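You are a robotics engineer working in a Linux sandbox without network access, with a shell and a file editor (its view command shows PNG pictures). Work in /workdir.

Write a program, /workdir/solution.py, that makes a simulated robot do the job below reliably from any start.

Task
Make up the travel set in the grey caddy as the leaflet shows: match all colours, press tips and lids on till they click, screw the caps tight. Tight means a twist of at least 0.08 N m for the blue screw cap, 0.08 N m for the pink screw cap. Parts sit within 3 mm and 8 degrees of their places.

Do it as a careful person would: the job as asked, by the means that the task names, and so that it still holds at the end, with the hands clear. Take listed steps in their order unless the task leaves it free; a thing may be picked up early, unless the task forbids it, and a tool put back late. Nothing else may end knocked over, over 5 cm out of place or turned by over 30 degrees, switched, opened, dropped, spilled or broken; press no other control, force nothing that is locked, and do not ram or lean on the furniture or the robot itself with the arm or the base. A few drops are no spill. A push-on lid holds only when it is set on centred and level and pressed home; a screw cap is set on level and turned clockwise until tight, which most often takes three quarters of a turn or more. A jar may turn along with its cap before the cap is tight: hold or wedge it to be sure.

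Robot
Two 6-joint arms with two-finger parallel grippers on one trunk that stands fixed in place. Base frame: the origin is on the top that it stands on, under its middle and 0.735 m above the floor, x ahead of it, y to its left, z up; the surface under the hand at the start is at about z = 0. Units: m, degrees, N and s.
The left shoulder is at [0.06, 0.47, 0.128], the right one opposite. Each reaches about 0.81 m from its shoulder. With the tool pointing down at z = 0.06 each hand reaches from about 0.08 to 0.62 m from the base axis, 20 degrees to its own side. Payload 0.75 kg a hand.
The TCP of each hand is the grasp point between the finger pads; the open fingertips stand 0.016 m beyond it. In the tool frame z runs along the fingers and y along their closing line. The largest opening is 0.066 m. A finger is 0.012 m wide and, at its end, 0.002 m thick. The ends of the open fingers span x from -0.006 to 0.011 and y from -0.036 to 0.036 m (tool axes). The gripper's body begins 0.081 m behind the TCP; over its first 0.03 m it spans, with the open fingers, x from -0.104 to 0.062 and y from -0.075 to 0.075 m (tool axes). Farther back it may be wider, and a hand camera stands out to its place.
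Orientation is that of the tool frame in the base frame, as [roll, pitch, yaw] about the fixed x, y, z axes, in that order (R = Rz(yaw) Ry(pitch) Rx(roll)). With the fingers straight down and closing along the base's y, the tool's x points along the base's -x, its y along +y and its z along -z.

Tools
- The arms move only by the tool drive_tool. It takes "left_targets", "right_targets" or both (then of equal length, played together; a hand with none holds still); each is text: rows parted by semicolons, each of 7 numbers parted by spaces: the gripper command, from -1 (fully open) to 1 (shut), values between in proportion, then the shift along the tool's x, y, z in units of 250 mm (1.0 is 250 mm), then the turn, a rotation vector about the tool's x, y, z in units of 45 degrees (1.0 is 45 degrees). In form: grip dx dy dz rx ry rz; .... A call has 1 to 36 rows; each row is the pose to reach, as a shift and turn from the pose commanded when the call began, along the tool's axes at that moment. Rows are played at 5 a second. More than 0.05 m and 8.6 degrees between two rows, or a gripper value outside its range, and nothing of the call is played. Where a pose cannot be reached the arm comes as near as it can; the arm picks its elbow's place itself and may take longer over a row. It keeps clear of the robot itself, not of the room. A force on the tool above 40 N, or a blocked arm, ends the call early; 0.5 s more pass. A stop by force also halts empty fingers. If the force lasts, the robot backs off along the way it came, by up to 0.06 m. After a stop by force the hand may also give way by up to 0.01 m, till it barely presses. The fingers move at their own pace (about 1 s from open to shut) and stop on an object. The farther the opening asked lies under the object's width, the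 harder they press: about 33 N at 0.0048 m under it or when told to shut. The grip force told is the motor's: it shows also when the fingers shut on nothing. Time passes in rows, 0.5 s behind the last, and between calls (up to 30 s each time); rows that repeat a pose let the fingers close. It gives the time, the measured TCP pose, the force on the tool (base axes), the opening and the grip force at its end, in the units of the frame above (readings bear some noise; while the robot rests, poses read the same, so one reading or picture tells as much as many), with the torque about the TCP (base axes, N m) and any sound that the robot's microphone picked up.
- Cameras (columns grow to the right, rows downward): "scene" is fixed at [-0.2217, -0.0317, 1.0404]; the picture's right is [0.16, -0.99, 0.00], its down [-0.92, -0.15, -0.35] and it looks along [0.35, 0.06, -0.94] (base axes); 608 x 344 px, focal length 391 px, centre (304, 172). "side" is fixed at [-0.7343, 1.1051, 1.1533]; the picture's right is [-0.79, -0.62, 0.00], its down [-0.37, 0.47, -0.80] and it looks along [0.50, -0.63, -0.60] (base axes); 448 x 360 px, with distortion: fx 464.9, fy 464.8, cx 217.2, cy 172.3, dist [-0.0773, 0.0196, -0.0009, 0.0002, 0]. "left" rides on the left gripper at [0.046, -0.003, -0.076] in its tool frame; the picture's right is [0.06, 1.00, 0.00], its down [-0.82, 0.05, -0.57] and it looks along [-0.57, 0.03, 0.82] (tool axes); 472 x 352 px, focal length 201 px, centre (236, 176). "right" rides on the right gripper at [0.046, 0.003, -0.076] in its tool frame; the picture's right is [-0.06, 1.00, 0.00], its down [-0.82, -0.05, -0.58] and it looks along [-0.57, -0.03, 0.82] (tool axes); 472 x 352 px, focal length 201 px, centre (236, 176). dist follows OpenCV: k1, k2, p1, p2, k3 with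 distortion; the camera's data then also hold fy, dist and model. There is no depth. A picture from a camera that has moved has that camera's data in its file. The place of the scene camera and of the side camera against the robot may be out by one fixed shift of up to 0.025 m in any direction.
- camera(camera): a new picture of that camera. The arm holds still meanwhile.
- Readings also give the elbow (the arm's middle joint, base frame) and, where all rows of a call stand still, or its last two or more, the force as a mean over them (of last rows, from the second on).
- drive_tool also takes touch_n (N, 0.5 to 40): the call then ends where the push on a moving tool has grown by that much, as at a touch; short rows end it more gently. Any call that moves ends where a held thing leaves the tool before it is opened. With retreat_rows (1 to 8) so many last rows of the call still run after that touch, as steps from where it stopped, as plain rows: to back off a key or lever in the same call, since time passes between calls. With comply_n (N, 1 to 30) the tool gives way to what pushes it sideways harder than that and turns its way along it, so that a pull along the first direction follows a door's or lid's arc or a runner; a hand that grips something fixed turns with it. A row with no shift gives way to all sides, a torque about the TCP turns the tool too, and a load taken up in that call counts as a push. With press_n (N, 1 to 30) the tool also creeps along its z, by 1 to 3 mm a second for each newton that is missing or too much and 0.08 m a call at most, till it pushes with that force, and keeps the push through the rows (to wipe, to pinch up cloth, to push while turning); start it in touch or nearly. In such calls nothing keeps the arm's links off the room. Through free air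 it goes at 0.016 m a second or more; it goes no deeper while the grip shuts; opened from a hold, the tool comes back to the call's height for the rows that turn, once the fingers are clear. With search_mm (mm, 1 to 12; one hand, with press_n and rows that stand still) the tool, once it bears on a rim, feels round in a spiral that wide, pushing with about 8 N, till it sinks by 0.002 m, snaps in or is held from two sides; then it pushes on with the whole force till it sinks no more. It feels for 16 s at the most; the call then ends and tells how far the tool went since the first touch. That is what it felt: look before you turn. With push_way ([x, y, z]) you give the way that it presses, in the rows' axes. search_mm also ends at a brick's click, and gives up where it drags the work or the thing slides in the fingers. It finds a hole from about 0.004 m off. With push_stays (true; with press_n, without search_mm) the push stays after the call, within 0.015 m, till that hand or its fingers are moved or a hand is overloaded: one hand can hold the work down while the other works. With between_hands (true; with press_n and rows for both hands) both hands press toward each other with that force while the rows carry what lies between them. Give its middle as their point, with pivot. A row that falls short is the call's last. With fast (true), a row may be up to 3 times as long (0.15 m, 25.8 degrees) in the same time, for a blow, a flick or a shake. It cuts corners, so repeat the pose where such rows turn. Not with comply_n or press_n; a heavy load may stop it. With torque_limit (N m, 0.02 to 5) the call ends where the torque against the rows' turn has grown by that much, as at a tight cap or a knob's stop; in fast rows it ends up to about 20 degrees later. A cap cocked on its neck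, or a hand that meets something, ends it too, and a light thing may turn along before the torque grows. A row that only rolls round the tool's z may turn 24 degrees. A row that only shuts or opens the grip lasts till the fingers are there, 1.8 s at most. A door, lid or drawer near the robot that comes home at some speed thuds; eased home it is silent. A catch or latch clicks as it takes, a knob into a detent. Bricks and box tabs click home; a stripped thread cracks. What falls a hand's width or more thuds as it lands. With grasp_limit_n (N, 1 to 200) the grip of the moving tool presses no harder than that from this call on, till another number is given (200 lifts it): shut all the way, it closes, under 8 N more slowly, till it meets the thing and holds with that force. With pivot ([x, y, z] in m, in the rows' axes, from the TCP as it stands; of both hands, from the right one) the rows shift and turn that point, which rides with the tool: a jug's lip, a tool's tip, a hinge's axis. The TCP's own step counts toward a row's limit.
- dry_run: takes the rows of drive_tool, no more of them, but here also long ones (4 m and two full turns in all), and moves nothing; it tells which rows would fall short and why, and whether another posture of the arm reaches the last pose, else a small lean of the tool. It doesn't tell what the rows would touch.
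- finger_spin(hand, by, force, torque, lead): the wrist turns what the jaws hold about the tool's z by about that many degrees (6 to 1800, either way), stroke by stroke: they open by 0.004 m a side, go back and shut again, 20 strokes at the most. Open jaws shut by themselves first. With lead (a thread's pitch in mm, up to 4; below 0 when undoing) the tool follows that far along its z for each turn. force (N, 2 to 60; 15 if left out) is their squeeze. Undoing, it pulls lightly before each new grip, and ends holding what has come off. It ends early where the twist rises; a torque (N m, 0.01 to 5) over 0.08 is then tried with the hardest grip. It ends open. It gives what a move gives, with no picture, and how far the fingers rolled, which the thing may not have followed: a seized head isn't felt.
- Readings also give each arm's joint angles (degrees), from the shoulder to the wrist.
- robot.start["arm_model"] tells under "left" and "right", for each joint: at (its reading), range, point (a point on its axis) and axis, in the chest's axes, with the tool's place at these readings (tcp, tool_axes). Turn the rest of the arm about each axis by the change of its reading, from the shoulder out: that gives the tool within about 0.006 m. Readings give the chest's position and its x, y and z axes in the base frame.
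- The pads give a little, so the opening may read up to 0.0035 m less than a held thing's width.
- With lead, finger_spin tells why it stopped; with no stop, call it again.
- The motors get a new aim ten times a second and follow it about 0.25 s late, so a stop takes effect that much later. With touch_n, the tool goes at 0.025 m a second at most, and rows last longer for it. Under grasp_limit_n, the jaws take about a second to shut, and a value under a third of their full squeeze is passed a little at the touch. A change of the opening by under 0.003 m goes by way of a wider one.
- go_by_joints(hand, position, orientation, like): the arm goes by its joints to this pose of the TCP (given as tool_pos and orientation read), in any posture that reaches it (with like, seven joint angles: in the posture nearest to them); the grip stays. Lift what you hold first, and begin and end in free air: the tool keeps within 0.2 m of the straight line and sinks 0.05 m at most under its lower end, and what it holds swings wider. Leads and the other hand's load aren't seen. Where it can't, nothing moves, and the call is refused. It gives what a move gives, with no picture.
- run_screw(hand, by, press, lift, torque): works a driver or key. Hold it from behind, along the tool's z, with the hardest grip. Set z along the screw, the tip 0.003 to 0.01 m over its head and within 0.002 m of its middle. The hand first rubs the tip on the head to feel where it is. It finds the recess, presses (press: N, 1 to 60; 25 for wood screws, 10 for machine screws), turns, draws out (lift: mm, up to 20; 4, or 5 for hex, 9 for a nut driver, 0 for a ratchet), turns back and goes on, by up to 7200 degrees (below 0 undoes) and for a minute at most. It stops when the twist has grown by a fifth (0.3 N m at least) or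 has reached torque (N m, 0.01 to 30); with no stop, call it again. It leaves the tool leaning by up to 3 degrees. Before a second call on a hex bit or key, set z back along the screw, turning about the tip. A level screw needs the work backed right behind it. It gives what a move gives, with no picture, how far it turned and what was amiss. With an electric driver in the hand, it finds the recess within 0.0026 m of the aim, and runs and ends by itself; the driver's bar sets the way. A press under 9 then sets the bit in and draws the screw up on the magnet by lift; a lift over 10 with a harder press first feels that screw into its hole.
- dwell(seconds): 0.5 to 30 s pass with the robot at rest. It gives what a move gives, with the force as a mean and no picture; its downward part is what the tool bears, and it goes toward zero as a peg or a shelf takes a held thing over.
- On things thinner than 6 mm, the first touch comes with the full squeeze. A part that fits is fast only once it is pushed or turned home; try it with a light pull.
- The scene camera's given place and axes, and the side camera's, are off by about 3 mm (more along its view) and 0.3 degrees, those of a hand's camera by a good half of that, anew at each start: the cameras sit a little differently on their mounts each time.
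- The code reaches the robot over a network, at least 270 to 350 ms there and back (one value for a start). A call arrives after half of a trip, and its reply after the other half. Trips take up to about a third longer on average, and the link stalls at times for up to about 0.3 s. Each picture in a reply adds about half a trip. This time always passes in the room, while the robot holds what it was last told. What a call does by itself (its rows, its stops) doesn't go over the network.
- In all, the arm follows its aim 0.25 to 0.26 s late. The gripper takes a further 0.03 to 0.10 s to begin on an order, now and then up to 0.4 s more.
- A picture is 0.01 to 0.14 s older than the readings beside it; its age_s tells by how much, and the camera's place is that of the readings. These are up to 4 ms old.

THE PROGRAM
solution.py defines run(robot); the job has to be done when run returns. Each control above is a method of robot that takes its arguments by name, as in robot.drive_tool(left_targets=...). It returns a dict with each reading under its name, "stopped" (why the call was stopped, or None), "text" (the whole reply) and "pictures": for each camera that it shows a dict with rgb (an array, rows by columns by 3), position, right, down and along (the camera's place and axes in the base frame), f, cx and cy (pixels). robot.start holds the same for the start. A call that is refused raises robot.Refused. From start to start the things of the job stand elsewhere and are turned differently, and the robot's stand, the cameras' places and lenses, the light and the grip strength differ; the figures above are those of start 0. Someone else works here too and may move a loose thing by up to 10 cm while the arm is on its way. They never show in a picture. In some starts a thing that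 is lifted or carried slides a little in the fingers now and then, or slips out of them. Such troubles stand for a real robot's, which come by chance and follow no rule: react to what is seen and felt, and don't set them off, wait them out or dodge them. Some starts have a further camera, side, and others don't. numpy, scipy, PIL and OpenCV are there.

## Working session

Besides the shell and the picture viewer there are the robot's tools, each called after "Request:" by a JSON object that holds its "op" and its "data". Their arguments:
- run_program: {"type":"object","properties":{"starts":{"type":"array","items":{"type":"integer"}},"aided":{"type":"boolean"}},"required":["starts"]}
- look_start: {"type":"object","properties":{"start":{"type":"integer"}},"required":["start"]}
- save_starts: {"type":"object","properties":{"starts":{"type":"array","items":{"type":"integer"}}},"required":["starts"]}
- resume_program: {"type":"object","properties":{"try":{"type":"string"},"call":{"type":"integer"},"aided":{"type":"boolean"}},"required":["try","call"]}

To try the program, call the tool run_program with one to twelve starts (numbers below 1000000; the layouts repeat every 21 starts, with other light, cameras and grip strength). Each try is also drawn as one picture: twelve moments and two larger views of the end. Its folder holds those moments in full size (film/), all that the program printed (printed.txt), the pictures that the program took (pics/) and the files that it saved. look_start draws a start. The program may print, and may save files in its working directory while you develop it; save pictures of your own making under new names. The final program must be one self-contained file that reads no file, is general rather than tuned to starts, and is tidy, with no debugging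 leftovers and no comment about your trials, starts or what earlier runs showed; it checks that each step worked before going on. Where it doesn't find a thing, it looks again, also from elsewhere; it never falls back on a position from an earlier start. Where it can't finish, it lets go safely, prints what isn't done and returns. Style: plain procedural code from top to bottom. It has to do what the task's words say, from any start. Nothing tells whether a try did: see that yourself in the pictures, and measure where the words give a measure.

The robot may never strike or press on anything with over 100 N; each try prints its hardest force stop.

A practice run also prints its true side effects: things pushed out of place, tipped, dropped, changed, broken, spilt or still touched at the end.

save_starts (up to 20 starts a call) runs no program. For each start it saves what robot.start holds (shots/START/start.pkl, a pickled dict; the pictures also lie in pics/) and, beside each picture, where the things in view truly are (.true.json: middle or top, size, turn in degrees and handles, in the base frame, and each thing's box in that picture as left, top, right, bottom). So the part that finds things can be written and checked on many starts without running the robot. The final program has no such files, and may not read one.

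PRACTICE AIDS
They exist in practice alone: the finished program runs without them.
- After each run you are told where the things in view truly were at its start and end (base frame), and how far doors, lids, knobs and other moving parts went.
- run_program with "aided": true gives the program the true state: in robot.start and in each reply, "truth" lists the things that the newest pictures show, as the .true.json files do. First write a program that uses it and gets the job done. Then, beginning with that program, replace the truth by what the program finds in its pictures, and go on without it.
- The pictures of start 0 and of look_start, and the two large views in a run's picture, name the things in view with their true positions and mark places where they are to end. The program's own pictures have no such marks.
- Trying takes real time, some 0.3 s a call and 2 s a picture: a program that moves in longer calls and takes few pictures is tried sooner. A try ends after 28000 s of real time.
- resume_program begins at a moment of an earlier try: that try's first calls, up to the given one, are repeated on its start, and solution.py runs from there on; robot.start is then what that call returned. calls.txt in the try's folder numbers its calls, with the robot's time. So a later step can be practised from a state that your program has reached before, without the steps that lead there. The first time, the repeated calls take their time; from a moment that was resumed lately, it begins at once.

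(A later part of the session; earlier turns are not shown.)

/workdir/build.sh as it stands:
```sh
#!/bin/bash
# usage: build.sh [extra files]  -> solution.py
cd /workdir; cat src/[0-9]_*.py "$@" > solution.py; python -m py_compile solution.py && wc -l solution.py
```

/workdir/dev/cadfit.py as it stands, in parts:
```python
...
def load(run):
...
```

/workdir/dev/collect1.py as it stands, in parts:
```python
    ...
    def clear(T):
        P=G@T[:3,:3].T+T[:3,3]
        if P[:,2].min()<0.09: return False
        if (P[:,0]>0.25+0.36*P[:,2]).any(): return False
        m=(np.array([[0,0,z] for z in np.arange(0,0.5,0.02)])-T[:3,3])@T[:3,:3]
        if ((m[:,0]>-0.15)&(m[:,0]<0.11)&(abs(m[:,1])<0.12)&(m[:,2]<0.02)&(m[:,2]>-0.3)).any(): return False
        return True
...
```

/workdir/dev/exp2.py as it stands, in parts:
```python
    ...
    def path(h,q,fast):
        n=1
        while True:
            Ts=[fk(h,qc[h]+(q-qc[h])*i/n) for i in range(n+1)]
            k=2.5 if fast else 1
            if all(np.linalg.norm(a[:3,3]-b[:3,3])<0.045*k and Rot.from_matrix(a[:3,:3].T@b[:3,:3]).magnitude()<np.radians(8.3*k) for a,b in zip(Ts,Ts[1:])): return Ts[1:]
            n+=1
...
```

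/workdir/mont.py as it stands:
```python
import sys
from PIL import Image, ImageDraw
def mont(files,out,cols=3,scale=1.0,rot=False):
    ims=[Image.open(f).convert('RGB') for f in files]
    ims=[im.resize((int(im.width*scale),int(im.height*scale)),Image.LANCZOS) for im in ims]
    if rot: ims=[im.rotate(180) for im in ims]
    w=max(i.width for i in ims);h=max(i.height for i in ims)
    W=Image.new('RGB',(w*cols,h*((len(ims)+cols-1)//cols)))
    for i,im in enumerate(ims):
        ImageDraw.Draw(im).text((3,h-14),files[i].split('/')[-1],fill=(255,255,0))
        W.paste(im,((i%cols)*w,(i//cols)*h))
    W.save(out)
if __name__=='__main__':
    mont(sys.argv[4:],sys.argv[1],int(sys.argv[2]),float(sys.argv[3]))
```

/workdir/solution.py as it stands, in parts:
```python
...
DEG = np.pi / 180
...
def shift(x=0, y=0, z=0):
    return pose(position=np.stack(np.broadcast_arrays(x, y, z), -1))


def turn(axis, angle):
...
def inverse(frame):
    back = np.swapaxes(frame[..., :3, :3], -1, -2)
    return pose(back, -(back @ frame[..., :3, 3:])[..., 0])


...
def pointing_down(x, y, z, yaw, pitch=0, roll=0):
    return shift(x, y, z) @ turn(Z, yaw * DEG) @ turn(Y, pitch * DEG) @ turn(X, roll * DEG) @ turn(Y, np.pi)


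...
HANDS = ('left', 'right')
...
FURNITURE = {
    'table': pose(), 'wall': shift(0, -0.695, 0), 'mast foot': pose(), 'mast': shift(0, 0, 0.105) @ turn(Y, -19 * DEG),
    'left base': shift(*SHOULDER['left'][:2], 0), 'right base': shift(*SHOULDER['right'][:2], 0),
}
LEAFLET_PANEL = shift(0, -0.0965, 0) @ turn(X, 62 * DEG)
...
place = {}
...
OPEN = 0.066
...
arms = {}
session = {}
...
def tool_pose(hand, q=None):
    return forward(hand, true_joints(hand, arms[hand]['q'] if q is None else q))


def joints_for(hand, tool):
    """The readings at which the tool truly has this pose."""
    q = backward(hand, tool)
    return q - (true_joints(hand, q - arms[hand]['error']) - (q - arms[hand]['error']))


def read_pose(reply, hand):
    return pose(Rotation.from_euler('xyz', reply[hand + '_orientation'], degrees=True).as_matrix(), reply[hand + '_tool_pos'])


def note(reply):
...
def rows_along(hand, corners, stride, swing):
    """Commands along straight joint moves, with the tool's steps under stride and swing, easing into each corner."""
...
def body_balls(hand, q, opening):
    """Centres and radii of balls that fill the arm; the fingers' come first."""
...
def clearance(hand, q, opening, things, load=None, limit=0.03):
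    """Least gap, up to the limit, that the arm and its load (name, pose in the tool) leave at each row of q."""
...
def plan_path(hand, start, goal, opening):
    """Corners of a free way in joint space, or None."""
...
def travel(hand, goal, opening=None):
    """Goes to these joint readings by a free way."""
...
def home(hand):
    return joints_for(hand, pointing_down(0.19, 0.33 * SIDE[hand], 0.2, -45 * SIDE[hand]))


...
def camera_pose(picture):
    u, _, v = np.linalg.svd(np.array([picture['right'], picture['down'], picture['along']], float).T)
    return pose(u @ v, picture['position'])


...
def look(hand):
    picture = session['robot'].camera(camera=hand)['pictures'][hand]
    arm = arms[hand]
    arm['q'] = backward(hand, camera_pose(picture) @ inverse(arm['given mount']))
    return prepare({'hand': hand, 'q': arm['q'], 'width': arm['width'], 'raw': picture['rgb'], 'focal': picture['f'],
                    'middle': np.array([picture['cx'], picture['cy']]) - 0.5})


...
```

```bash
cd /workdir; df -h . | tail -1; cat > dev/rec.py <<'E'


# ======== development only
import pickle as _pickle, time as _time, traceback as _tb
_out = []
def dbg(*a):
    s = ' '.join(np.array2string(x, precision=2, suppress_small=True, max_line_width=200) if isinstance(x, np.ndarray) else ('%.2f' % x if isinstance(x, float) else str(x)) for x in a)
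    if _out:
        print('[%d %.0f]' % (len(_out[1]) - 1, _out[2][0]), s, file=_out[0], flush=True)
    else:
        print(s)
def _slim(r):
    r = dict(r)
    if r.get('pictures'):
        r['pictures'] = {k: {a: b for a, b in p.items() if a != 'rgb'} for k, p in r['pictures'].items()}
    return r
class _Rec:
    def __init__(s, robot):
        s.r = robot; s.start = robot.start; s.Refused = robot.Refused
    def __getattr__(s, name):
        def call(**k):
            try:
                r = getattr(s.r, name)(**k)
            except s.r.Refused as e:
                dbg('REFUSED', name, str(e)[:300]); _out[3].append((len(_out[1]), name, str(e))); raise
            _out[1].append((name, k, _slim(r)))
            _out[2][0] = r.get('t', _out[2][0])
            extra = [l for l in r['text'].split('\n') if l and not l.startswith(('left_', 'right_', 'chest', 't:', 'right joints', 'left joints'))]
            if name != 'camera' and (extra or r['stopped']) and not (name == 'dry_run' and 'short' not in r['text']):
                dbg('   >', name, ' | '.join(extra)[:400])
            return r
        return call
_job = run
def run(robot):
    _out[:] = [open('dbg.txt', 'w'), [('start', {}, dict(robot.start))], [0.0], []]
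    t0, c0 = _time.time(), _time.process_time()
    try:
        (globals().get('experiment') or _job)(_Rec(robot))
    except Exception:
        dbg(_tb.format_exc()); print(_tb.format_exc()[-600:])
    dbg('real %.0f cpu %.0f' % (_time.time() - t0, _time.process_time() - c0))
    _pickle.dump((_out[1], _out[3]), open('log.pkl', 'wb'))
E
cat > src/9_run.py <<'E'


# ---------------------------------------------------------------- the job

# Tool poses of the right hand (x, y, z, yaw, pitch, roll) that show the table, and the caddy from all sides.
SURVEY = ((0.11, -0.17, 0.18, -30, 10, -20), (0.15, 0, 0.16, -30, -20, -10), (0.11, -0.11, 0.16, 75, -20, -20),
          (0.14, -0.22, 0.16, 75, 20, 30), (0.15, -0.06, 0.15, 180, -10, 0), (0.21, -0.08, 0.17, 165, -30, -30),
          (0.26, -0.26, 0.24, 165, 30, 20))


def begin(robot):
    session.clear()
    session.update(robot=robot, views=[])
    place.clear()
    place.update(FURNITURE, leaflet=shift(0.355, 0, 0) @ turn(Z, -90 * DEG) @ LEAFLET_PANEL)
    for hand in HANDS:
        arms[hand] = {'aim': None, 'error': np.zeros(6), 'flex': np.zeros(6), 'balance': np.ones(3, np.float32),
                      'opening': OPEN, 'part': None}
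        picture = robot.start['pictures'].get(hand) or robot.camera(camera=hand)['pictures'][hand]
        arms[hand]['mount'] = arms[hand]['given mount'] = inverse(read_pose(robot.start, hand)) @ camera_pose(picture)
    note(robot.start)


def survey_pictures():
    views = []
    for hand in sorted(HANDS, key=lambda hand: -abs(tool_pose(hand)[Y, 3]), reverse=True):
        travel(hand, home(hand), OPEN)
    for hand in HANDS:
        for spot in SURVEY:
            mirrored = np.multiply(spot, (1, -1, 1, -1, 1, -1) if hand == 'left' else 1)
            travel(hand, joints_for(hand, pointing_down(*mirrored)))
            views.append(look(hand))
        travel(hand, home(hand))
    return views


def run(robot):
    begin(robot)
    survey_pictures()
E
./build.sh dev/rec.py; cat > t14.py <<'E'
from solution import *
import pickle,time
class R: pass
for s in range(20):
    r=R();r.start=pickle.load(open('shots/%d/start.pkl'%s,'rb'));begin(r);t=time.time();o=[]
    for hand in sorted(HANDS, key=lambda hand: abs(tool_pose(hand)[Y, 3])):
        c=plan_path(hand,arms[hand]['q'],home(hand),OPEN);o.append((round(clearance(hand,arms[hand]['q'],OPEN,place)[0],3),c and len(c)));arms[hand]['q']=home(hand)
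    if s==0:
      for hand in HANDS:
        for spot in SURVEY+(None,):
            g=home(hand) if spot is None else joints_for(hand,pointing_down(*np.multiply(spot, (1, -1, 1, -1, 1, -1) if hand == 'left' else 1)))
            c=plan_path(hand,arms[hand]['q'],g,OPEN);print(hand,len(c),len(rows_along(hand,c,0.075,19*DEG)),min(body_balls(hand,np.linspace(a,b,20),OPEN)[0][...,2].min() for a,b in zip(c,c[1:])).round(3));arms[hand]['q']=g
    print(s,[(float(a),b) for a,b in o],round(time.time()-t,2))
E
python t14.py
```

```text
/dev/vda        252G  1.6G   80G   2% /
784 solution.py
left 2 6 0.154
left 2 4 0.138
left 2 7 0.133
left 2 5 0.114
left 2 8 0.125
left 2 4 0.131
left 2 6 0.135
left 2 8 0.185
right 2 6 0.154
right 2 4 0.138
right 2 7 0.133
right 2 5 0.114
right 2 8 0.125
right 2 4 0.131
right 2 6 0.135
right 2 8 0.185
0 [(0.03, 2), (0.03, 2)] 0.36
1 [(0.03, 2), (0.03, 2)] 0.04
2 [(0.03, 2), (0.03, 2)] 0.04
3 [(0.03, 2), (0.03, 2)] 0.05
4 [(0.03, 2), (0.03, 2)] 0.04
5 [(0.027, 2), (0.003, 2)] 0.04
6 [(0.03, 2), (0.03, 2)] 0.03
7 [(0.03, 2), (-0.006, 2)] 0.04
8 [(0.025, 2), (0.004, 2)] 0.04
9 [(0.03, 2), (0.03, 2)] 0.03
10 [(0.03, 2), (0.03, 2)] 0.03
11 [(0.03, 2), (0.03, 2)] 0.04
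12 [(0.016, 2), (0.03, 2)] 0.04
13 [(0.03, 2), (0.03, 2)] 0.04
14 [(0.02, 2), (0.03, 2)] 0.04
15 [(0.03, 2), (0.03, 2)] 0.05
16 [(0.03, 2), (0.026, 2)] 0.05
17 [(0.03, 2), (0.026, 2)] 0.04
18 [(0.024, 2), (0.007, 2)] 0.04
19 [(0.027, 2), (0.03, 2)] 0.04
```

```bash
cd /workdir; sed -i 's/key=lambda hand: -abs(tool_pose(hand)\[Y, 3\]), reverse=True)/key=lambda hand: -abs(tool_pose(hand)[Y, 3]))/' src/9_run.py; ./build.sh dev/rec.py
```

```text
784 solution.py
```

Request:
{"op": "run_program", "data": {"starts": [0,1,2,3,4,5,6,7,8,9], "aided": true}}

```text
start 0: the program ran to its end; ended at 46 s after 34 calls; force stops 0; side effects: none; picture: runs/006_start0/film.png
truly, at the start (base frame, m): travel caddy middle [0.13, -0.046, 0.014], turned -90.0 degrees; blue dropper bottle middle [0.154, 0.168, 0.041], turned -92.0 degrees; pink dropper bottle middle [0.218, 0.138, 0.041], turned -52.0 degrees; flat lens case middle [0.088, -0.326, 0.017], turned -17.0 degrees; pocket mirror middle [0.206, -0.245, 0.037], turned -90.0 degrees; lens applicator middle [0.191, 0.175, 0.038], turned -83.0 degrees; blue screw cap middle [0.242, -0.016, 0.016], turned 165.0 degrees; pink dropper tip middle [0.233, 0.184, 0.012], turned 163.0 degrees; pink screw cap middle [0.226, 0.383, 0.016], turned 120.0 degrees; white press lid middle [0.153, -0.167, 0.014], turned -132.0 degrees; green press lid middle [-0.004, -0.104, 0.006], turned 149.0 degrees; travel set leaflet middle [0.391, -0.043, 0.133], turned -85.0 degrees; first travel set parts board middle [0.126, 0.167, 0.01], turned -83.0 degrees; second travel set parts board middle [0.14, -0.245, 0.011], turned -90.0 degrees
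truly, at the end (base frame, m): travel caddy middle [0.13, -0.046, 0.014], turned -90.0 degrees; blue dropper bottle middle [0.154, 0.168, 0.041], turned -92.0 degrees; pink dropper bottle middle [0.218, 0.138, 0.041], turned -52.0 degrees; flat lens case middle [0.088, -0.326, 0.017], turned -17.0 degrees; pocket mirror middle [0.206, -0.245, 0.037], turned -90.0 degrees; lens applicator middle [0.191, 0.175, 0.038], turned -83.0 degrees; blue dropper tip middle [0.008, 0.262, 0.012], turned -26.0 degrees; blue screw cap middle [0.242, -0.016, 0.016], turned 165.0 degrees; pink screw cap middle [0.226, 0.383, 0.016], turned 120.0 degrees; white press lid middle [0.153, -0.167, 0.014], turned -132.0 degrees; green press lid middle [-0.004, -0.104, 0.006], turned 149.0 degrees; second travel set parts board middle [0.14, -0.245, 0.011], turned -90.0 degrees; first travel set parts board middle [0.126, 0.167, 0.01], turned -83.0 degrees; travel set leaflet middle [0.391, -0.043, 0.133], turned -85.0 degrees

start 1: the program ran to its end; ended at 46 s after 34 calls; force stops 0; side effects: none; picture: runs/006_start1/film.png
truly, at the start (base frame, m): travel caddy middle [0.14, -0.04, 0.014], turned -90.0 degrees; blue dropper bottle middle [0.23, 0.122, 0.041], turned 160.0 degrees; pink dropper bottle middle [-0.036, 0.183, 0.033], turned -28.0 degrees; flat lens case middle [0.023, -0.208, 0.012], turned -138.0 degrees; pocket mirror middle [0.214, -0.271, 0.037], turned -79.0 degrees; lens applicator middle [0.205, 0.175, 0.038], turned -90.0 degrees; blue dropper tip middle [0.168, 0.222, 0.02], turned -150.0 degrees; blue screw cap middle [0.173, 0.102, 0.024], turned 53.0 degrees; pink dropper tip middle [0.05, 0.331, 0.012], turned 135.0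 degrees; pink screw cap middle [0.211, 0.254, 0.024], turned -35.0 degrees; white press lid middle [-0.004, -0.35, 0.006], turned 178.0 degrees; green press lid middle [0.237, 0.002, 0.006], turned 152.0 degrees; travel set leaflet middle [0.382, -0.03, 0.133], turned -91.0 degrees; first travel set parts board middle [0.14, 0.175, 0.01], turned -90.0 degrees; second travel set parts board middle [0.149, -0.284, 0.011], turned -79.0 degrees
truly, at the end (base frame, m): travel caddy middle [0.14, -0.04, 0.014], turned -90.0 degrees; blue dropper bottle middle [0.23, 0.122, 0.041], turned 160.0 degrees; pink dropper bottle middle [-0.036, 0.183, 0.033], turned -28.0 degrees; flat lens case middle [0.023, -0.208, 0.012], turned -138.0 degrees; pocket mirror middle [0.214, -0.271, 0.037], turned -79.0 degrees; lens applicator middle [0.205, 0.175, 0.038], turned -90.0 degrees; blue dropper tip middle [0.168, 0.222, 0.02], turned -150.0 degrees; blue screw cap middle [0.173, 0.102, 0.024], turned 53.0 degrees; pink dropper tip middle [0.05, 0.331, 0.012], turned 135.0 degrees; pink screw cap middle [0.211, 0.254, 0.024], turned -35.0 degrees; white press lid middle [-0.004, -0.35, 0.006], turned 178.0 degrees; green press lid middle [0.237, 0.002, 0.006], turned 152.0 degrees; second travel set parts board middle [0.149, -0.284, 0.011], turned -79.0 degrees; first travel set parts board middle [0.14, 0.175, 0.01], turned -90.0 degrees; travel set leaflet middle [0.382, -0.03, 0.133], turned -91.0 degrees

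start 2: the program ran to its end; ended at 48 s after 34 calls; force stops 0; side effects: none; picture: runs/006_start2/film.png
truly, at the start (base frame, m): travel caddy middle [0.137, -0.044, 0.014], turned -84.0 degrees; blue dropper bottle middle [0.137, 0.098, 0.041], turned 47.0 degrees; pink dropper bottle middle [0.043, 0.226, 0.041], turned 75.0 degrees; flat lens case middle [0.256, -0.341, 0.009], turned -110.0 degrees; pocket mirror middle [0.206, -0.245, 0.037], turned -90.0 degrees; lens applicator middle [0.205, 0.175, 0.038], turned -90.0 degrees; blue dropper tip middle [0.23, -0.038, 0.012], turned -80.0 degrees; blue screw cap middle [0.223, 0.237, 0.024], turned 46.0 degrees; pink dropper tip middle [0.231, -0.083, 0.012], turned -170.0 degrees; pink screw cap middle [0.118, 0.209, 0.024], turned 149.0 degrees; white press lid middle [-0.011, -0.106, 0.006], turned -77.0 degrees; green press lid middle [-0.031, -0.173, 0.006], turned 129.0 degrees; travel set leaflet middle [0.359, -0.035, 0.133], turned -90.0 degrees; first travel set parts board middle [0.14, 0.175, 0.01], turned -90.0 degrees; second travel set parts board middle [0.14, -0.245, 0.011], turned -90.0 degrees
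truly, at the end (base frame, m): travel caddy middle [0.137, -0.044, 0.014], turned -84.0 degrees; blue dropper bottle middle [0.137, 0.098, 0.041], turned 47.0 degrees; pink dropper bottle middle [0.043, 0.226, 0.041], turned 75.0 degrees; flat lens case middle [0.256, -0.341, 0.009], turned -110.0 degrees; pocket mirror middle [0.206, -0.245, 0.037], turned -90.0 degrees; lens applicator middle [0.205, 0.175, 0.038], turned -90.0 degrees; blue dropper tip middle [0.23, -0.038, 0.012], turned -80.0 degrees; blue screw cap middle [0.223, 0.237, 0.024], turned 46.0 degrees; pink dropper tip middle [0.231, -0.083, 0.012], turned -170.0 degrees; pink screw cap middle [0.118, 0.209, 0.024], turned 149.0 degrees; white press lid middle [-0.011, -0.106, 0.006], turned -77.0 degrees; green press lid middle [-0.031, -0.173, 0.006], turned 129.0 degrees; second travel set parts board middle [0.14, -0.245, 0.011], turned -90.0 degrees; first travel set parts board middle [0.14, 0.175, 0.01], turned -90.0 degrees; travel set leaflet middle [0.359, -0.035, 0.133], turned -90.0 degrees

start 3: the program ran to its end; ended at 48 s after 34 calls; force stops 0; side effects: none; picture: runs/006_start3/film.png
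truly, at the start (base frame, m): travel caddy middle [0.188, -0.048, 0.014], turned 102.0 degrees; blue dropper bottle middle [0.309, 0.238, 0.033], turned -150.0 degrees; pink dropper bottle middle [0.205, 0.135, 0.041], turned -153.0 degrees; flat lens case middle [0.015, -0.224, 0.013], turned 31.0 degrees; pocket mirror middle [0.206, -0.245, 0.037], turned -90.0 degrees; lens applicator middle [0.205, 0.175, 0.038], turned -90.0 degrees; blue dropper tip middle [0.168, 0.286, 0.012], turned 87.0 degrees; blue screw cap middle [0.086, 0.336, 0.016], turned 75.0 degrees; pink dropper tip middle [0.218, 0.296, 0.012], turned -39.0 degrees; pink screw cap middle [0.061, 0.242, 0.024], turned 101.0 degrees; white press lid middle [0.378, -0.32, 0.006], turned 58.0 degrees; green press lid middle [0.112, -0.189, 0.014], turned 116.0 degrees; travel set leaflet middle [0.37, -0.04, 0.133], turned -90.0 degrees; first travel set parts board middle [0.14, 0.175, 0.01], turned -90.0 degrees; second travel set parts board middle [0.14, -0.245, 0.011], turned -90.0 degrees
truly, at the end (base frame, m): travel caddy middle [0.188, -0.048, 0.014], turned 102.0 degrees; blue dropper bottle middle [0.309, 0.238, 0.033], turned -150.0 degrees; pink dropper bottle middle [0.205, 0.135, 0.041], turned -153.0 degrees; flat lens case middle [0.015, -0.224, 0.013], turned 31.0 degrees; pocket mirror middle [0.206, -0.245, 0.037], turned -90.0 degrees; lens applicator middle [0.205, 0.175, 0.038], turned -90.0 degrees; blue dropper tip middle [0.168, 0.286, 0.012], turned 87.0 degrees; blue screw cap middle [0.086, 0.336, 0.016], turned 75.0 degrees; pink dropper tip middle [0.218, 0.296, 0.012], turned -39.0 degrees; pink screw cap middle [0.061, 0.242, 0.024], turned 101.0 degrees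; white press lid middle [0.378, -0.32, 0.006], turned 58.0 degrees; green press lid middle [0.112, -0.189, 0.014], turned 116.0 degrees; second travel set parts board middle [0.14, -0.245, 0.011], turned -90.0 degrees; first travel set parts board middle [0.14, 0.175, 0.01], turned -90.0 degrees; travel set leaflet middle [0.37, -0.04, 0.133], turned -90.0 degrees

start 4: the program ran to its end; ended at 44 s after 34 calls; force stops 0; side effects: none; picture: runs/006_start4/film.png
truly, at the start (base frame, m): travel caddy middle [0.123, -0.036, 0.014], turned -98.0 degrees; blue dropper bottle middle [0.243, 0.325, 0.013], turned -85.0 degrees; pink dropper bottle middle [0.175, 0.115, 0.041], turned -7.0 degrees; flat lens case middle [0.241, -0.191, 0.017], turned 82.0 degrees; pocket mirror middle [0.212, -0.267, 0.037], turned -91.0 degrees; lens applicator middle [0.205, 0.175, 0.038], turned -90.0 degrees; blue dropper tip middle [0.022, 0.258, 0.012], turned -127.0 degrees; blue screw cap middle [0.165, 0.366, 0.016], turned 27.0 degrees; pink dropper tip middle [0.02, -0.127, 0.012], turned 38.0 degrees; pink screw cap middle [0.153, 0.202, 0.024], turned 31.0 degrees; white press lid middle [0.077, -0.2, 0.014], turned 109.0 degrees; green press lid middle [0.066, -0.328, 0.014], turned 149.0 degrees; travel set leaflet middle [0.387, -0.044, 0.133], turned -88.0 degrees; first travel set parts board middle [0.14, 0.175, 0.01], turned -90.0 degrees; second travel set parts board middle [0.146, -0.266, 0.011], turned -91.0 degrees
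truly, at the end (base frame, m): travel caddy middle [0.123, -0.036, 0.014], turned -98.0 degrees; blue dropper bottle middle [0.243, 0.325, 0.013], turned -85.0 degrees; pink dropper bottle middle [0.175, 0.115, 0.041], turned -7.0 degrees; flat lens case middle [0.241, -0.191, 0.017], turned 82.0 degrees; pocket mirror middle [0.212, -0.267, 0.037], turned -91.0 degrees; lens applicator middle [0.205, 0.175, 0.038], turned -90.0 degrees; blue dropper tip middle [0.022, 0.258, 0.012], turned -127.0 degrees; blue screw cap middle [0.165, 0.366, 0.016], turned 27.0 degrees; pink dropper tip middle [0.02, -0.127, 0.012], turned 38.0 degrees; pink screw cap middle [0.153, 0.202, 0.024], turned 31.0 degrees; white press lid middle [0.077, -0.2, 0.014], turned 109.0 degrees; green press lid middle [0.066, -0.328, 0.014], turned 149.0 degrees; second travel set parts board middle [0.146, -0.266, 0.011], turned -91.0 degrees; first travel set parts board middle [0.14, 0.175, 0.01], turned -90.0 degrees; travel set leaflet middle [0.387, -0.044, 0.133], turned -88.0 degrees

start 5: the program ran to its end; ended at 47 s after 34 calls; force stops 0; side effects: none; picture: runs/006_start5/film.png
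truly, at the start (base frame, m): travel caddy middle [0.15, -0.051, 0.014], turned -90.0 degrees; blue dropper bottle middle [-0.055, 0.095, 0.033], turned 166.0 degrees; pink dropper bottle middle [0.094, 0.333, 0.033], turned -19.0 degrees; flat lens case middle [0.165, -0.343, 0.015], turned -28.0 degrees; pocket mirror middle [0.215, -0.249, 0.037], turned -89.0 degrees; lens applicator middle [0.205, 0.175, 0.038], turned -90.0 degrees; blue dropper tip middle [0.235, 0.042, 0.006], turned 9.0 degrees; blue screw cap middle [0.184, 0.056, 0.011], turned -179.0 degrees; pink dropper tip middle [0.239, 0.145, 0.02], turned -19.0 degrees; pink screw cap middle [0.22, 0.238, 0.024], turned -142.0 degrees; white press lid middle [0.246, -0.025, 0.006], turned 162.0 degrees; green press lid middle [-0.052, -0.241, 0.006], turned -61.0 degrees; travel set leaflet middle [0.391, -0.017, 0.133], turned -93.0 degrees; first travel set parts board middle [0.14, 0.175, 0.01], turned -90.0 degrees; second travel set parts board middle [0.149, -0.249, 0.011], turned -89.0 degrees
truly, at the end (base frame, m): travel caddy middle [0.15, -0.051, 0.014], turned -90.0 degrees; blue dropper bottle middle [-0.055, 0.095, 0.033], turned 166.0 degrees; pink dropper bottle middle [0.094, 0.333, 0.033], turned -19.0 degrees; flat lens case middle [0.165, -0.343, 0.015], turned -28.0 degrees; pocket mirror middle [0.215, -0.249, 0.037], turned -89.0 degrees; lens applicator middle [0.205, 0.175, 0.038], turned -90.0 degrees; blue dropper tip middle [0.235, 0.042, 0.006], turned 9.0 degrees; blue screw cap middle [0.184, 0.056, 0.011], turned -179.0 degrees; pink dropper tip middle [0.239, 0.145, 0.02], turned -19.0 degrees; pink screw cap middle [0.22, 0.238, 0.024], turned -142.0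 degrees; white press lid middle [0.246, -0.025, 0.006], turned 162.0 degrees; green press lid middle [-0.052, -0.241, 0.006], turned -61.0 degrees; second travel set parts board middle [0.149, -0.249, 0.011], turned -89.0 degrees; first travel set parts board middle [0.14, 0.175, 0.01], turned -90.0 degrees; travel set leaflet middle [0.391, -0.017, 0.133], turned -93.0 degrees

start 6: the program ran to its end; ended at 3 s after 2 calls; force stops 0; side effects: none; picture: runs/006_start6/film.png
truly, at the start (base frame, m): travel caddy middle [0.14, 0.06, 0.014], turned -90.0 degrees; blue dropper bottle middle [0.048, 0.239, 0.021], turned 0.0 degrees; pink dropper bottle middle [-0.028, 0.335, 0.013], turned 180.0 degrees; flat lens case middle [0.128, -0.303, 0.013], turned 43.0 degrees; pocket mirror middle [0.206, -0.197, 0.037], turned -97.0 degrees; lens applicator middle [0.187, 0.287, 0.038], turned -99.0 degrees; blue dropper tip middle [0.17, 0.169, 0.012], turned -5.0 degrees; blue screw cap middle [0.221, 0.36, 0.024], turned 179.0 degrees; pink dropper tip middle [0.287, 0.303, 0.012], turned -147.0 degrees; pink screw cap middle [0.1, 0.339, 0.024], turned -133.0 degrees; white press lid middle [0.141, -0.105, 0.014], turned 31.0 degrees; green press lid middle [0.147, -0.162, 0.014], turned 144.0 degrees; first travel set parts board middle [0.123, 0.298, 0.01], turned -99.0 degrees; travel set leaflet middle [0.377, 0.057, 0.133], turned -91.0 degrees; second travel set parts board middle [0.14, -0.189, 0.011], turned -97.0 degrees
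truly, at the end (base frame, m): travel caddy middle [0.14, 0.06, 0.014], turned -90.0 degrees; blue dropper bottle middle [0.048, 0.239, 0.021], turned 0.0 degrees; pink dropper bottle middle [-0.028, 0.335, 0.013], turned 180.0 degrees; flat lens case middle [0.128, -0.303, 0.013], turned 43.0 degrees; pocket mirror middle [0.206, -0.197, 0.037], turned -97.0 degrees; lens applicator middle [0.187, 0.287, 0.038], turned -99.0 degrees; blue dropper tip middle [0.17, 0.169, 0.012], turned -5.0 degrees; blue screw cap middle [0.221, 0.36, 0.024], turned 179.0 degrees; pink dropper tip middle [0.287, 0.303, 0.012], turned -147.0 degrees; pink screw cap middle [0.1, 0.339, 0.024], turned -133.0 degrees; white press lid middle [0.141, -0.105, 0.014], turned 31.0 degrees; green press lid middle [0.147, -0.162, 0.014], turned 144.0 degrees; second travel set parts board middle [0.14, -0.189, 0.011], turned -97.0 degrees; first travel set parts board middle [0.123, 0.298, 0.01], turned -99.0 degrees; travel set leaflet middle [0.377, 0.057, 0.133], turned -91.0 degrees
nt') or _job)(_Rec(robot))
    ~~~~~~~~~~~~~~~~~~~~~~~~~~~~~~~~~~~~~^^^^^^^^^^^^^
  File "solution.py", line 742, in run
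    survey_pictures()
    ~~~~~~~~~~~~~~~^^
  File "solution.py", line 730, in survey_pictures
    travel(hand, home(hand), OPEN)
    ~~~~~~^^^^^^^^^^^^^^^^^^^^^^^^
  File "solution.py", line 540, in travel
    raise Trouble('the %s arm was stopped on its way: %s' % (hand, reply['stopped']))
<run_path>.Trouble: the right arm was stopped on its way: stopped in row 5 (right hand): the arm was blocked (upper arm on something outside); the commanded pose is now the measured one

start 7: the program ran to its end; ended at 48 s after 34 calls; force stops 0; side effects: none; picture: runs/006_start7/film.png
truly, at the start (base frame, m): travel caddy middle [0.132, -0.044, 0.014], turned -94.0 degrees; blue dropper bottle middle [-0.036, 0.159, 0.033], turned -34.0 degrees; pink dropper bottle middle [0.225, 0.366, 0.033], turned 15.0 degrees; flat lens case middle [0.037, -0.222, 0.016], turned -30.0 degrees; pocket mirror middle [0.206, -0.245, 0.037], turned -90.0 degrees; lens applicator middle [0.205, 0.175, 0.038], turned -90.0 degrees; blue screw cap middle [0.155, 0.346, 0.016], turned 39.0 degrees; pink dropper tip middle [0.248, -0.007, 0.012], turned -105.0 degrees; pink screw cap middle [0.273, 0.244, 0.011], turned 90.0 degrees; white press lid middle [0.235, -0.062, 0.006], turned -81.0 degrees; green press lid middle [-0.004, -0.113, 0.006], turned 142.0 degrees; travel set leaflet middle [0.39, 0.005, 0.133], turned -92.0 degrees; first travel set parts board middle [0.14, 0.175, 0.01], turned -90.0 degrees; second travel set parts board middle [0.14, -0.245, 0.011], turned -90.0 degrees
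truly, at the end (base frame, m): travel caddy middle [0.132, -0.044, 0.014], turned -94.0 degrees; blue dropper bottle middle [-0.036, 0.159, 0.033], turned -34.0 degrees; pink dropper bottle middle [0.225, 0.366, 0.033], turned 15.0 degrees; flat lens case middle [0.037, -0.222, 0.016], turned -30.0 degrees; pocket mirror middle [0.206, -0.245, 0.037], turned -90.0 degrees; lens applicator middle [0.205, 0.175, 0.038], turned -90.0 degrees; blue screw cap middle [0.155, 0.346, 0.016], turned 39.0 degrees; pink dropper tip middle [0.248, -0.007, 0.012], turned -105.0 degrees; pink screw cap middle [0.273, 0.244, 0.011], turned 90.0 degrees; white press lid middle [0.235, -0.062, 0.006], turned -81.0 degrees; green press lid middle [-0.004, -0.113, 0.006], turned 142.0 degrees; second travel set parts board middle [0.14, -0.245, 0.011], turned -90.0 degrees; first travel set parts board middle [0.14, 0.175, 0.01], turned -90.0 degrees; travel set leaflet middle [0.39, 0.005, 0.133], turned -92.0 degrees

start 8: the program ran to its end; ended at 46 s after 34 calls; force stops 0; side effects: none; picture: runs/006_start8/film.png
truly, at the start (base frame, m): travel caddy middle [0.165, -0.034, 0.014], turned 78.0 degrees; blue dropper bottle middle [0.042, 0.161, 0.041], turned -6.0 degrees; pink dropper bottle middle [0.094, 0.196, 0.041], turned -93.0 degrees; flat lens case middle [0.213, -0.174, 0.017], turned -19.0 degrees; pocket mirror middle [0.206, -0.245, 0.037], turned -90.0 degrees; lens applicator middle [0.205, 0.175, 0.038], turned -90.0 degrees; blue dropper tip middle [0.006, -0.121, 0.012], turned 175.0 degrees; blue screw cap middle [0.17, 0.307, 0.016], turned 141.0 degrees; pink dropper tip middle [0.189, 0.089, 0.02], turned -78.0 degrees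; pink screw cap middle [0.189, 0.395, 0.016], turned -146.0 degrees; white press lid middle [-0.006, -0.192, 0.006], turned 25.0 degrees; green press lid middle [0.101, -0.305, 0.014], turned 57.0 degrees; travel set leaflet middle [0.383, 0.014, 0.133], turned -86.0 degrees; first travel set parts board middle [0.14, 0.175, 0.01], turned -90.0 degrees; second travel set parts board middle [0.14, -0.245, 0.011], turned -90.0 degrees
truly, at the end (base frame, m): travel caddy middle [0.165, -0.034, 0.014], turned 78.0 degrees; blue dropper bottle middle [0.042, 0.161, 0.041], turned -6.0 degrees; pink dropper bottle middle [0.094, 0.196, 0.041], turned -93.0 degrees; flat lens case middle [0.213, -0.174, 0.017], turned -19.0 degrees; pocket mirror middle [0.206, -0.245, 0.037], turned -90.0 degrees; lens applicator middle [0.205, 0.175, 0.038], turned -90.0 degrees; blue dropper tip middle [0.006, -0.121, 0.012], turned 175.0 degrees; blue screw cap middle [0.17, 0.307, 0.016], turned 141.0 degrees; pink dropper tip middle [0.189, 0.089, 0.02], turned -78.0 degrees; pink screw cap middle [0.189, 0.395, 0.016], turned -146.0 degrees; white press lid middle [-0.006, -0.192, 0.006], turned 25.0 degrees; green press lid middle [0.101, -0.305, 0.014], turned 57.0 degrees; second travel set parts board middle [0.14, -0.245, 0.011], turned -90.0 degrees; first travel set parts board middle [0.14, 0.175, 0.01], turned -90.0 degrees; travel set leaflet middle [0.383, 0.014, 0.133], turned -86.0 degrees

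start 9: the program ran to its end; ended at 47 s after 34 calls; force stops 0; side effects: none; picture: runs/006_start9/film.png
truly, at the start (base frame, m): travel caddy middle [0.148, 0.012, 0.014], turned -108.0 degrees; blue dropper bottle middle [-0.036, -0.107, 0.033], turned -125.0 degrees; pink dropper bottle middle [0.045, 0.296, 0.041], turned 64.0 degrees; flat lens case middle [0.022, -0.211, 0.014], turned 133.0 degrees; pocket mirror middle [0.206, -0.195, 0.037], turned -90.0 degrees; lens applicator middle [0.205, 0.225, 0.038], turned -90.0 degrees; blue dropper tip middle [0.015, 0.211, 0.006], turned -104.0 degrees; blue screw cap middle [0.105, 0.359, 0.016], turned 102.0 degrees; pink dropper tip middle [-0.022, 0.241, 0.012], turned 33.0 degrees; pink screw cap middle [0.159, 0.371, 0.016], turned -24.0 degrees; white press lid middle [0.095, -0.124, 0.014], turned 36.0 degrees; green press lid middle [0.186, -0.27, 0.014], turned -118.0 degrees; first travel set parts board middle [0.14, 0.225, 0.01], turned -90.0 degrees
truly, at the end (base frame, m): travel caddy middle [0.148, 0.012, 0.014], turned -108.0 degrees; blue dropper bottle middle [-0.036, -0.107, 0.033], turned -125.0 degrees; pink dropper bottle middle [0.045, 0.296, 0.041], turned 64.0 degrees; flat lens case middle [0.022, -0.211, 0.014], turned 133.0 degrees; pocket mirror middle [0.206, -0.195, 0.037], turned -90.0 degrees; lens applicator middle [0.205, 0.225, 0.038], turned -90.0 degrees; blue dropper tip middle [0.015, 0.211, 0.006], turned -104.0 degrees; blue screw cap middle [0.105, 0.359, 0.016], turned 102.0 degrees; pink dropper tip middle [-0.022, 0.241, 0.012], turned 33.0 degrees; pink screw cap middle [0.159, 0.371, 0.016], turned -24.0 degrees; white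 press lid middle [0.095, -0.124, 0.014], turned 36.0 degrees; green press lid middle [0.186, -0.27, 0.014], turned -118.0 degrees; first travel set parts board middle [0.14, 0.225, 0.01], turned -90.0 degrees; second travel set parts board middle [0.14, -0.195, 0.011], turned -90.0 degrees; travel set leaflet middle [0.389, 0.007, 0.133], turned -83.0 degrees
```

```bash
cd /workdir; ls runs; tail -n 5 runs/006_start*/dbg.txt
```

```text
002_start0
003_start0
004_start0
004_start13
004_start2
004_start6
005_start0
006_start0
006_start1
006_start2
006_start3
006_start4
006_start5
006_start6
006_start7
006_start8
006_start9
==> runs/006_start0/dbg.txt <==
[34 46] real 52 cpu 1

==> runs/006_start1/dbg.txt <==
[34 46] real 52 cpu 1

==> runs/006_start2/dbg.txt <==
[34 48] real 56 cpu 1

==> runs/006_start3/dbg.txt <==
[34 48] real 56 cpu 1

==> runs/006_start4/dbg.txt <==
[34 44] real 50 cpu 1

==> runs/006_start5/dbg.txt <==
[34 47] real 56 cpu 1

==> runs/006_start6/dbg.txt <==
  File "solution.py", line 540, in travel
    raise Trouble('the %s arm was stopped on its way: %s' % (hand, reply['stopped']))
<run_path>.Trouble: the right arm was stopped on its way: stopped in row 5 (right hand): the arm was blocked (upper arm on something outside); the commanded pose is now the measured one

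[2 3] real 3 cpu 0

==> runs/006_start7/dbg.txt <==
[34 48] real 53 cpu 1

==> runs/006_start8/dbg.txt <==
[34 46] real 55 cpu 1

==> runs/006_start9/dbg.txt <==
[34 47] real 51 cpu 1
```

```bash
cd /workdir; cat > dev/off.py <<'E'
import pickle,glob,sys,time,cv2,numpy as np
np.set_printoptions(precision=2,suppress=True,linewidth=190)
def load(run):
    run=run if run.startswith('runs') else 'runs/'+run
    log,ref=pickle.load(open(run+'/log.pkl','rb'))
    files=sorted(f for f in glob.glob(run+'/pics/*.png') if not f.split('/')[-1].startswith('000'))
    k=0
    for name,kw,r in log[1:]:
        if name=='camera':
            r['pictures'][kw['camera']]['rgb']=cv2.imread(files[k])[...,::-1].copy();r['file']=files[k];k+=1
    return log
NAMES={'travel caddy':'caddy','flat lens case':'case','pocket mirror':'mirror','lens applicator':'applicator','travel set leaflet':'leaflet','first travel set parts board':'left board','second travel set parts board':'right board'}
def short(n): return NAMES.get(n) or n.split()[0]+' '+n.split()[-1]
def truths(log,upto=None):
    d={}
    for e in log[:upto]:
        for t in e[2].get('truth') or []: d[short(t['name'])]=t
    return d
class Start:
    def __init__(s,log): s.start=log[0][2]
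def views_of(S,log,upto=None):
    "S = the solution module"
    S.begin(Start(log));V=[]
    for i,(name,kw,r) in enumerate(log[:upto]):
        if name=='camera':
            class R: camera=staticmethod(lambda camera:r)
            S.session['robot']=R;v=S.look(kw['camera']);v['call']=i;V.append(v)
        elif name not in('start','dry_run'): S.note(r)
    return V
E
python - <<'E'
import sys;sys.path.insert(0,'dev')
from off import *
import solution as S
for run in('006_start6',):
    log=load(run);S.begin(S.Start(log) if 0 else Start(log))
    r=log[-1][2];print(r['right_joint angles'],r['right_elbow'],r['right_ft_force'],r['right_tool_pos']);S.note(r)
    c,rad=S.body_balls('right',S.arms['right']['q'],0.066);print((c[:,1]-rad).min(),np.degrees(S.home('right')))
    c,rad=S.body_balls('right',S.home('right'),0.066);print((c[:,1]-rad).min())
    print(log[-1][1])
print(open('runs/006_start6/calls.txt').read()[:600])
E
python mont.py v/a.png 2 1.3 runs/006_start6/pics/000_scene.png $(ls runs/006_start6/film/* | tail -2); ls runs/006_start6/film
```

```text
[37.2, -26.3, 0.0, 121.2, 0.3, 86.6, 0.5] [-0.0041, -0.5181, 0.4231] [1.1, 0.0, -2.7] [0.2297, -0.34, 0.198]
-0.6055923650861667 [ 47.12 -32.   124.71   0.    87.34   2.07]
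-0.6378208539737699
{'right_targets': '-1.000000 0.137899 0.204689 -0.019218 -0.000174 -0.002528 -0.202714;-1.000000 0.317573 0.374661 -0.025964 -0.000795 -0.005100 -0.421822;-1.000000 0.532593 0.496507 -0.016772 -0.001970 -0.007666 -0.661429;-1.000000 0.770486 0.556138 0.013175 -0.003849 -0.010133 -0.926759;-1.000000 0.829312 0.559772 0.024235 -0.004431 -0.010698 -0.995513', 'fast': True}
1 0.9 s go_by_joints
2 3.0 s drive_tool

00_0s.png
01_0s.png
02_0s.png
03_0s.png
04_0s.png
05_0s.png
06_3s.png
07_3s.png
08_3s.png
09_3s.png
10_3s.png
11_3s.png
```

```bash
cd /workdir; python mont.py v/a.png 4 0.9 $(ls runs/006_start5/pics/*.png | grep -v /000) && echo ok
```

```text
ok
```

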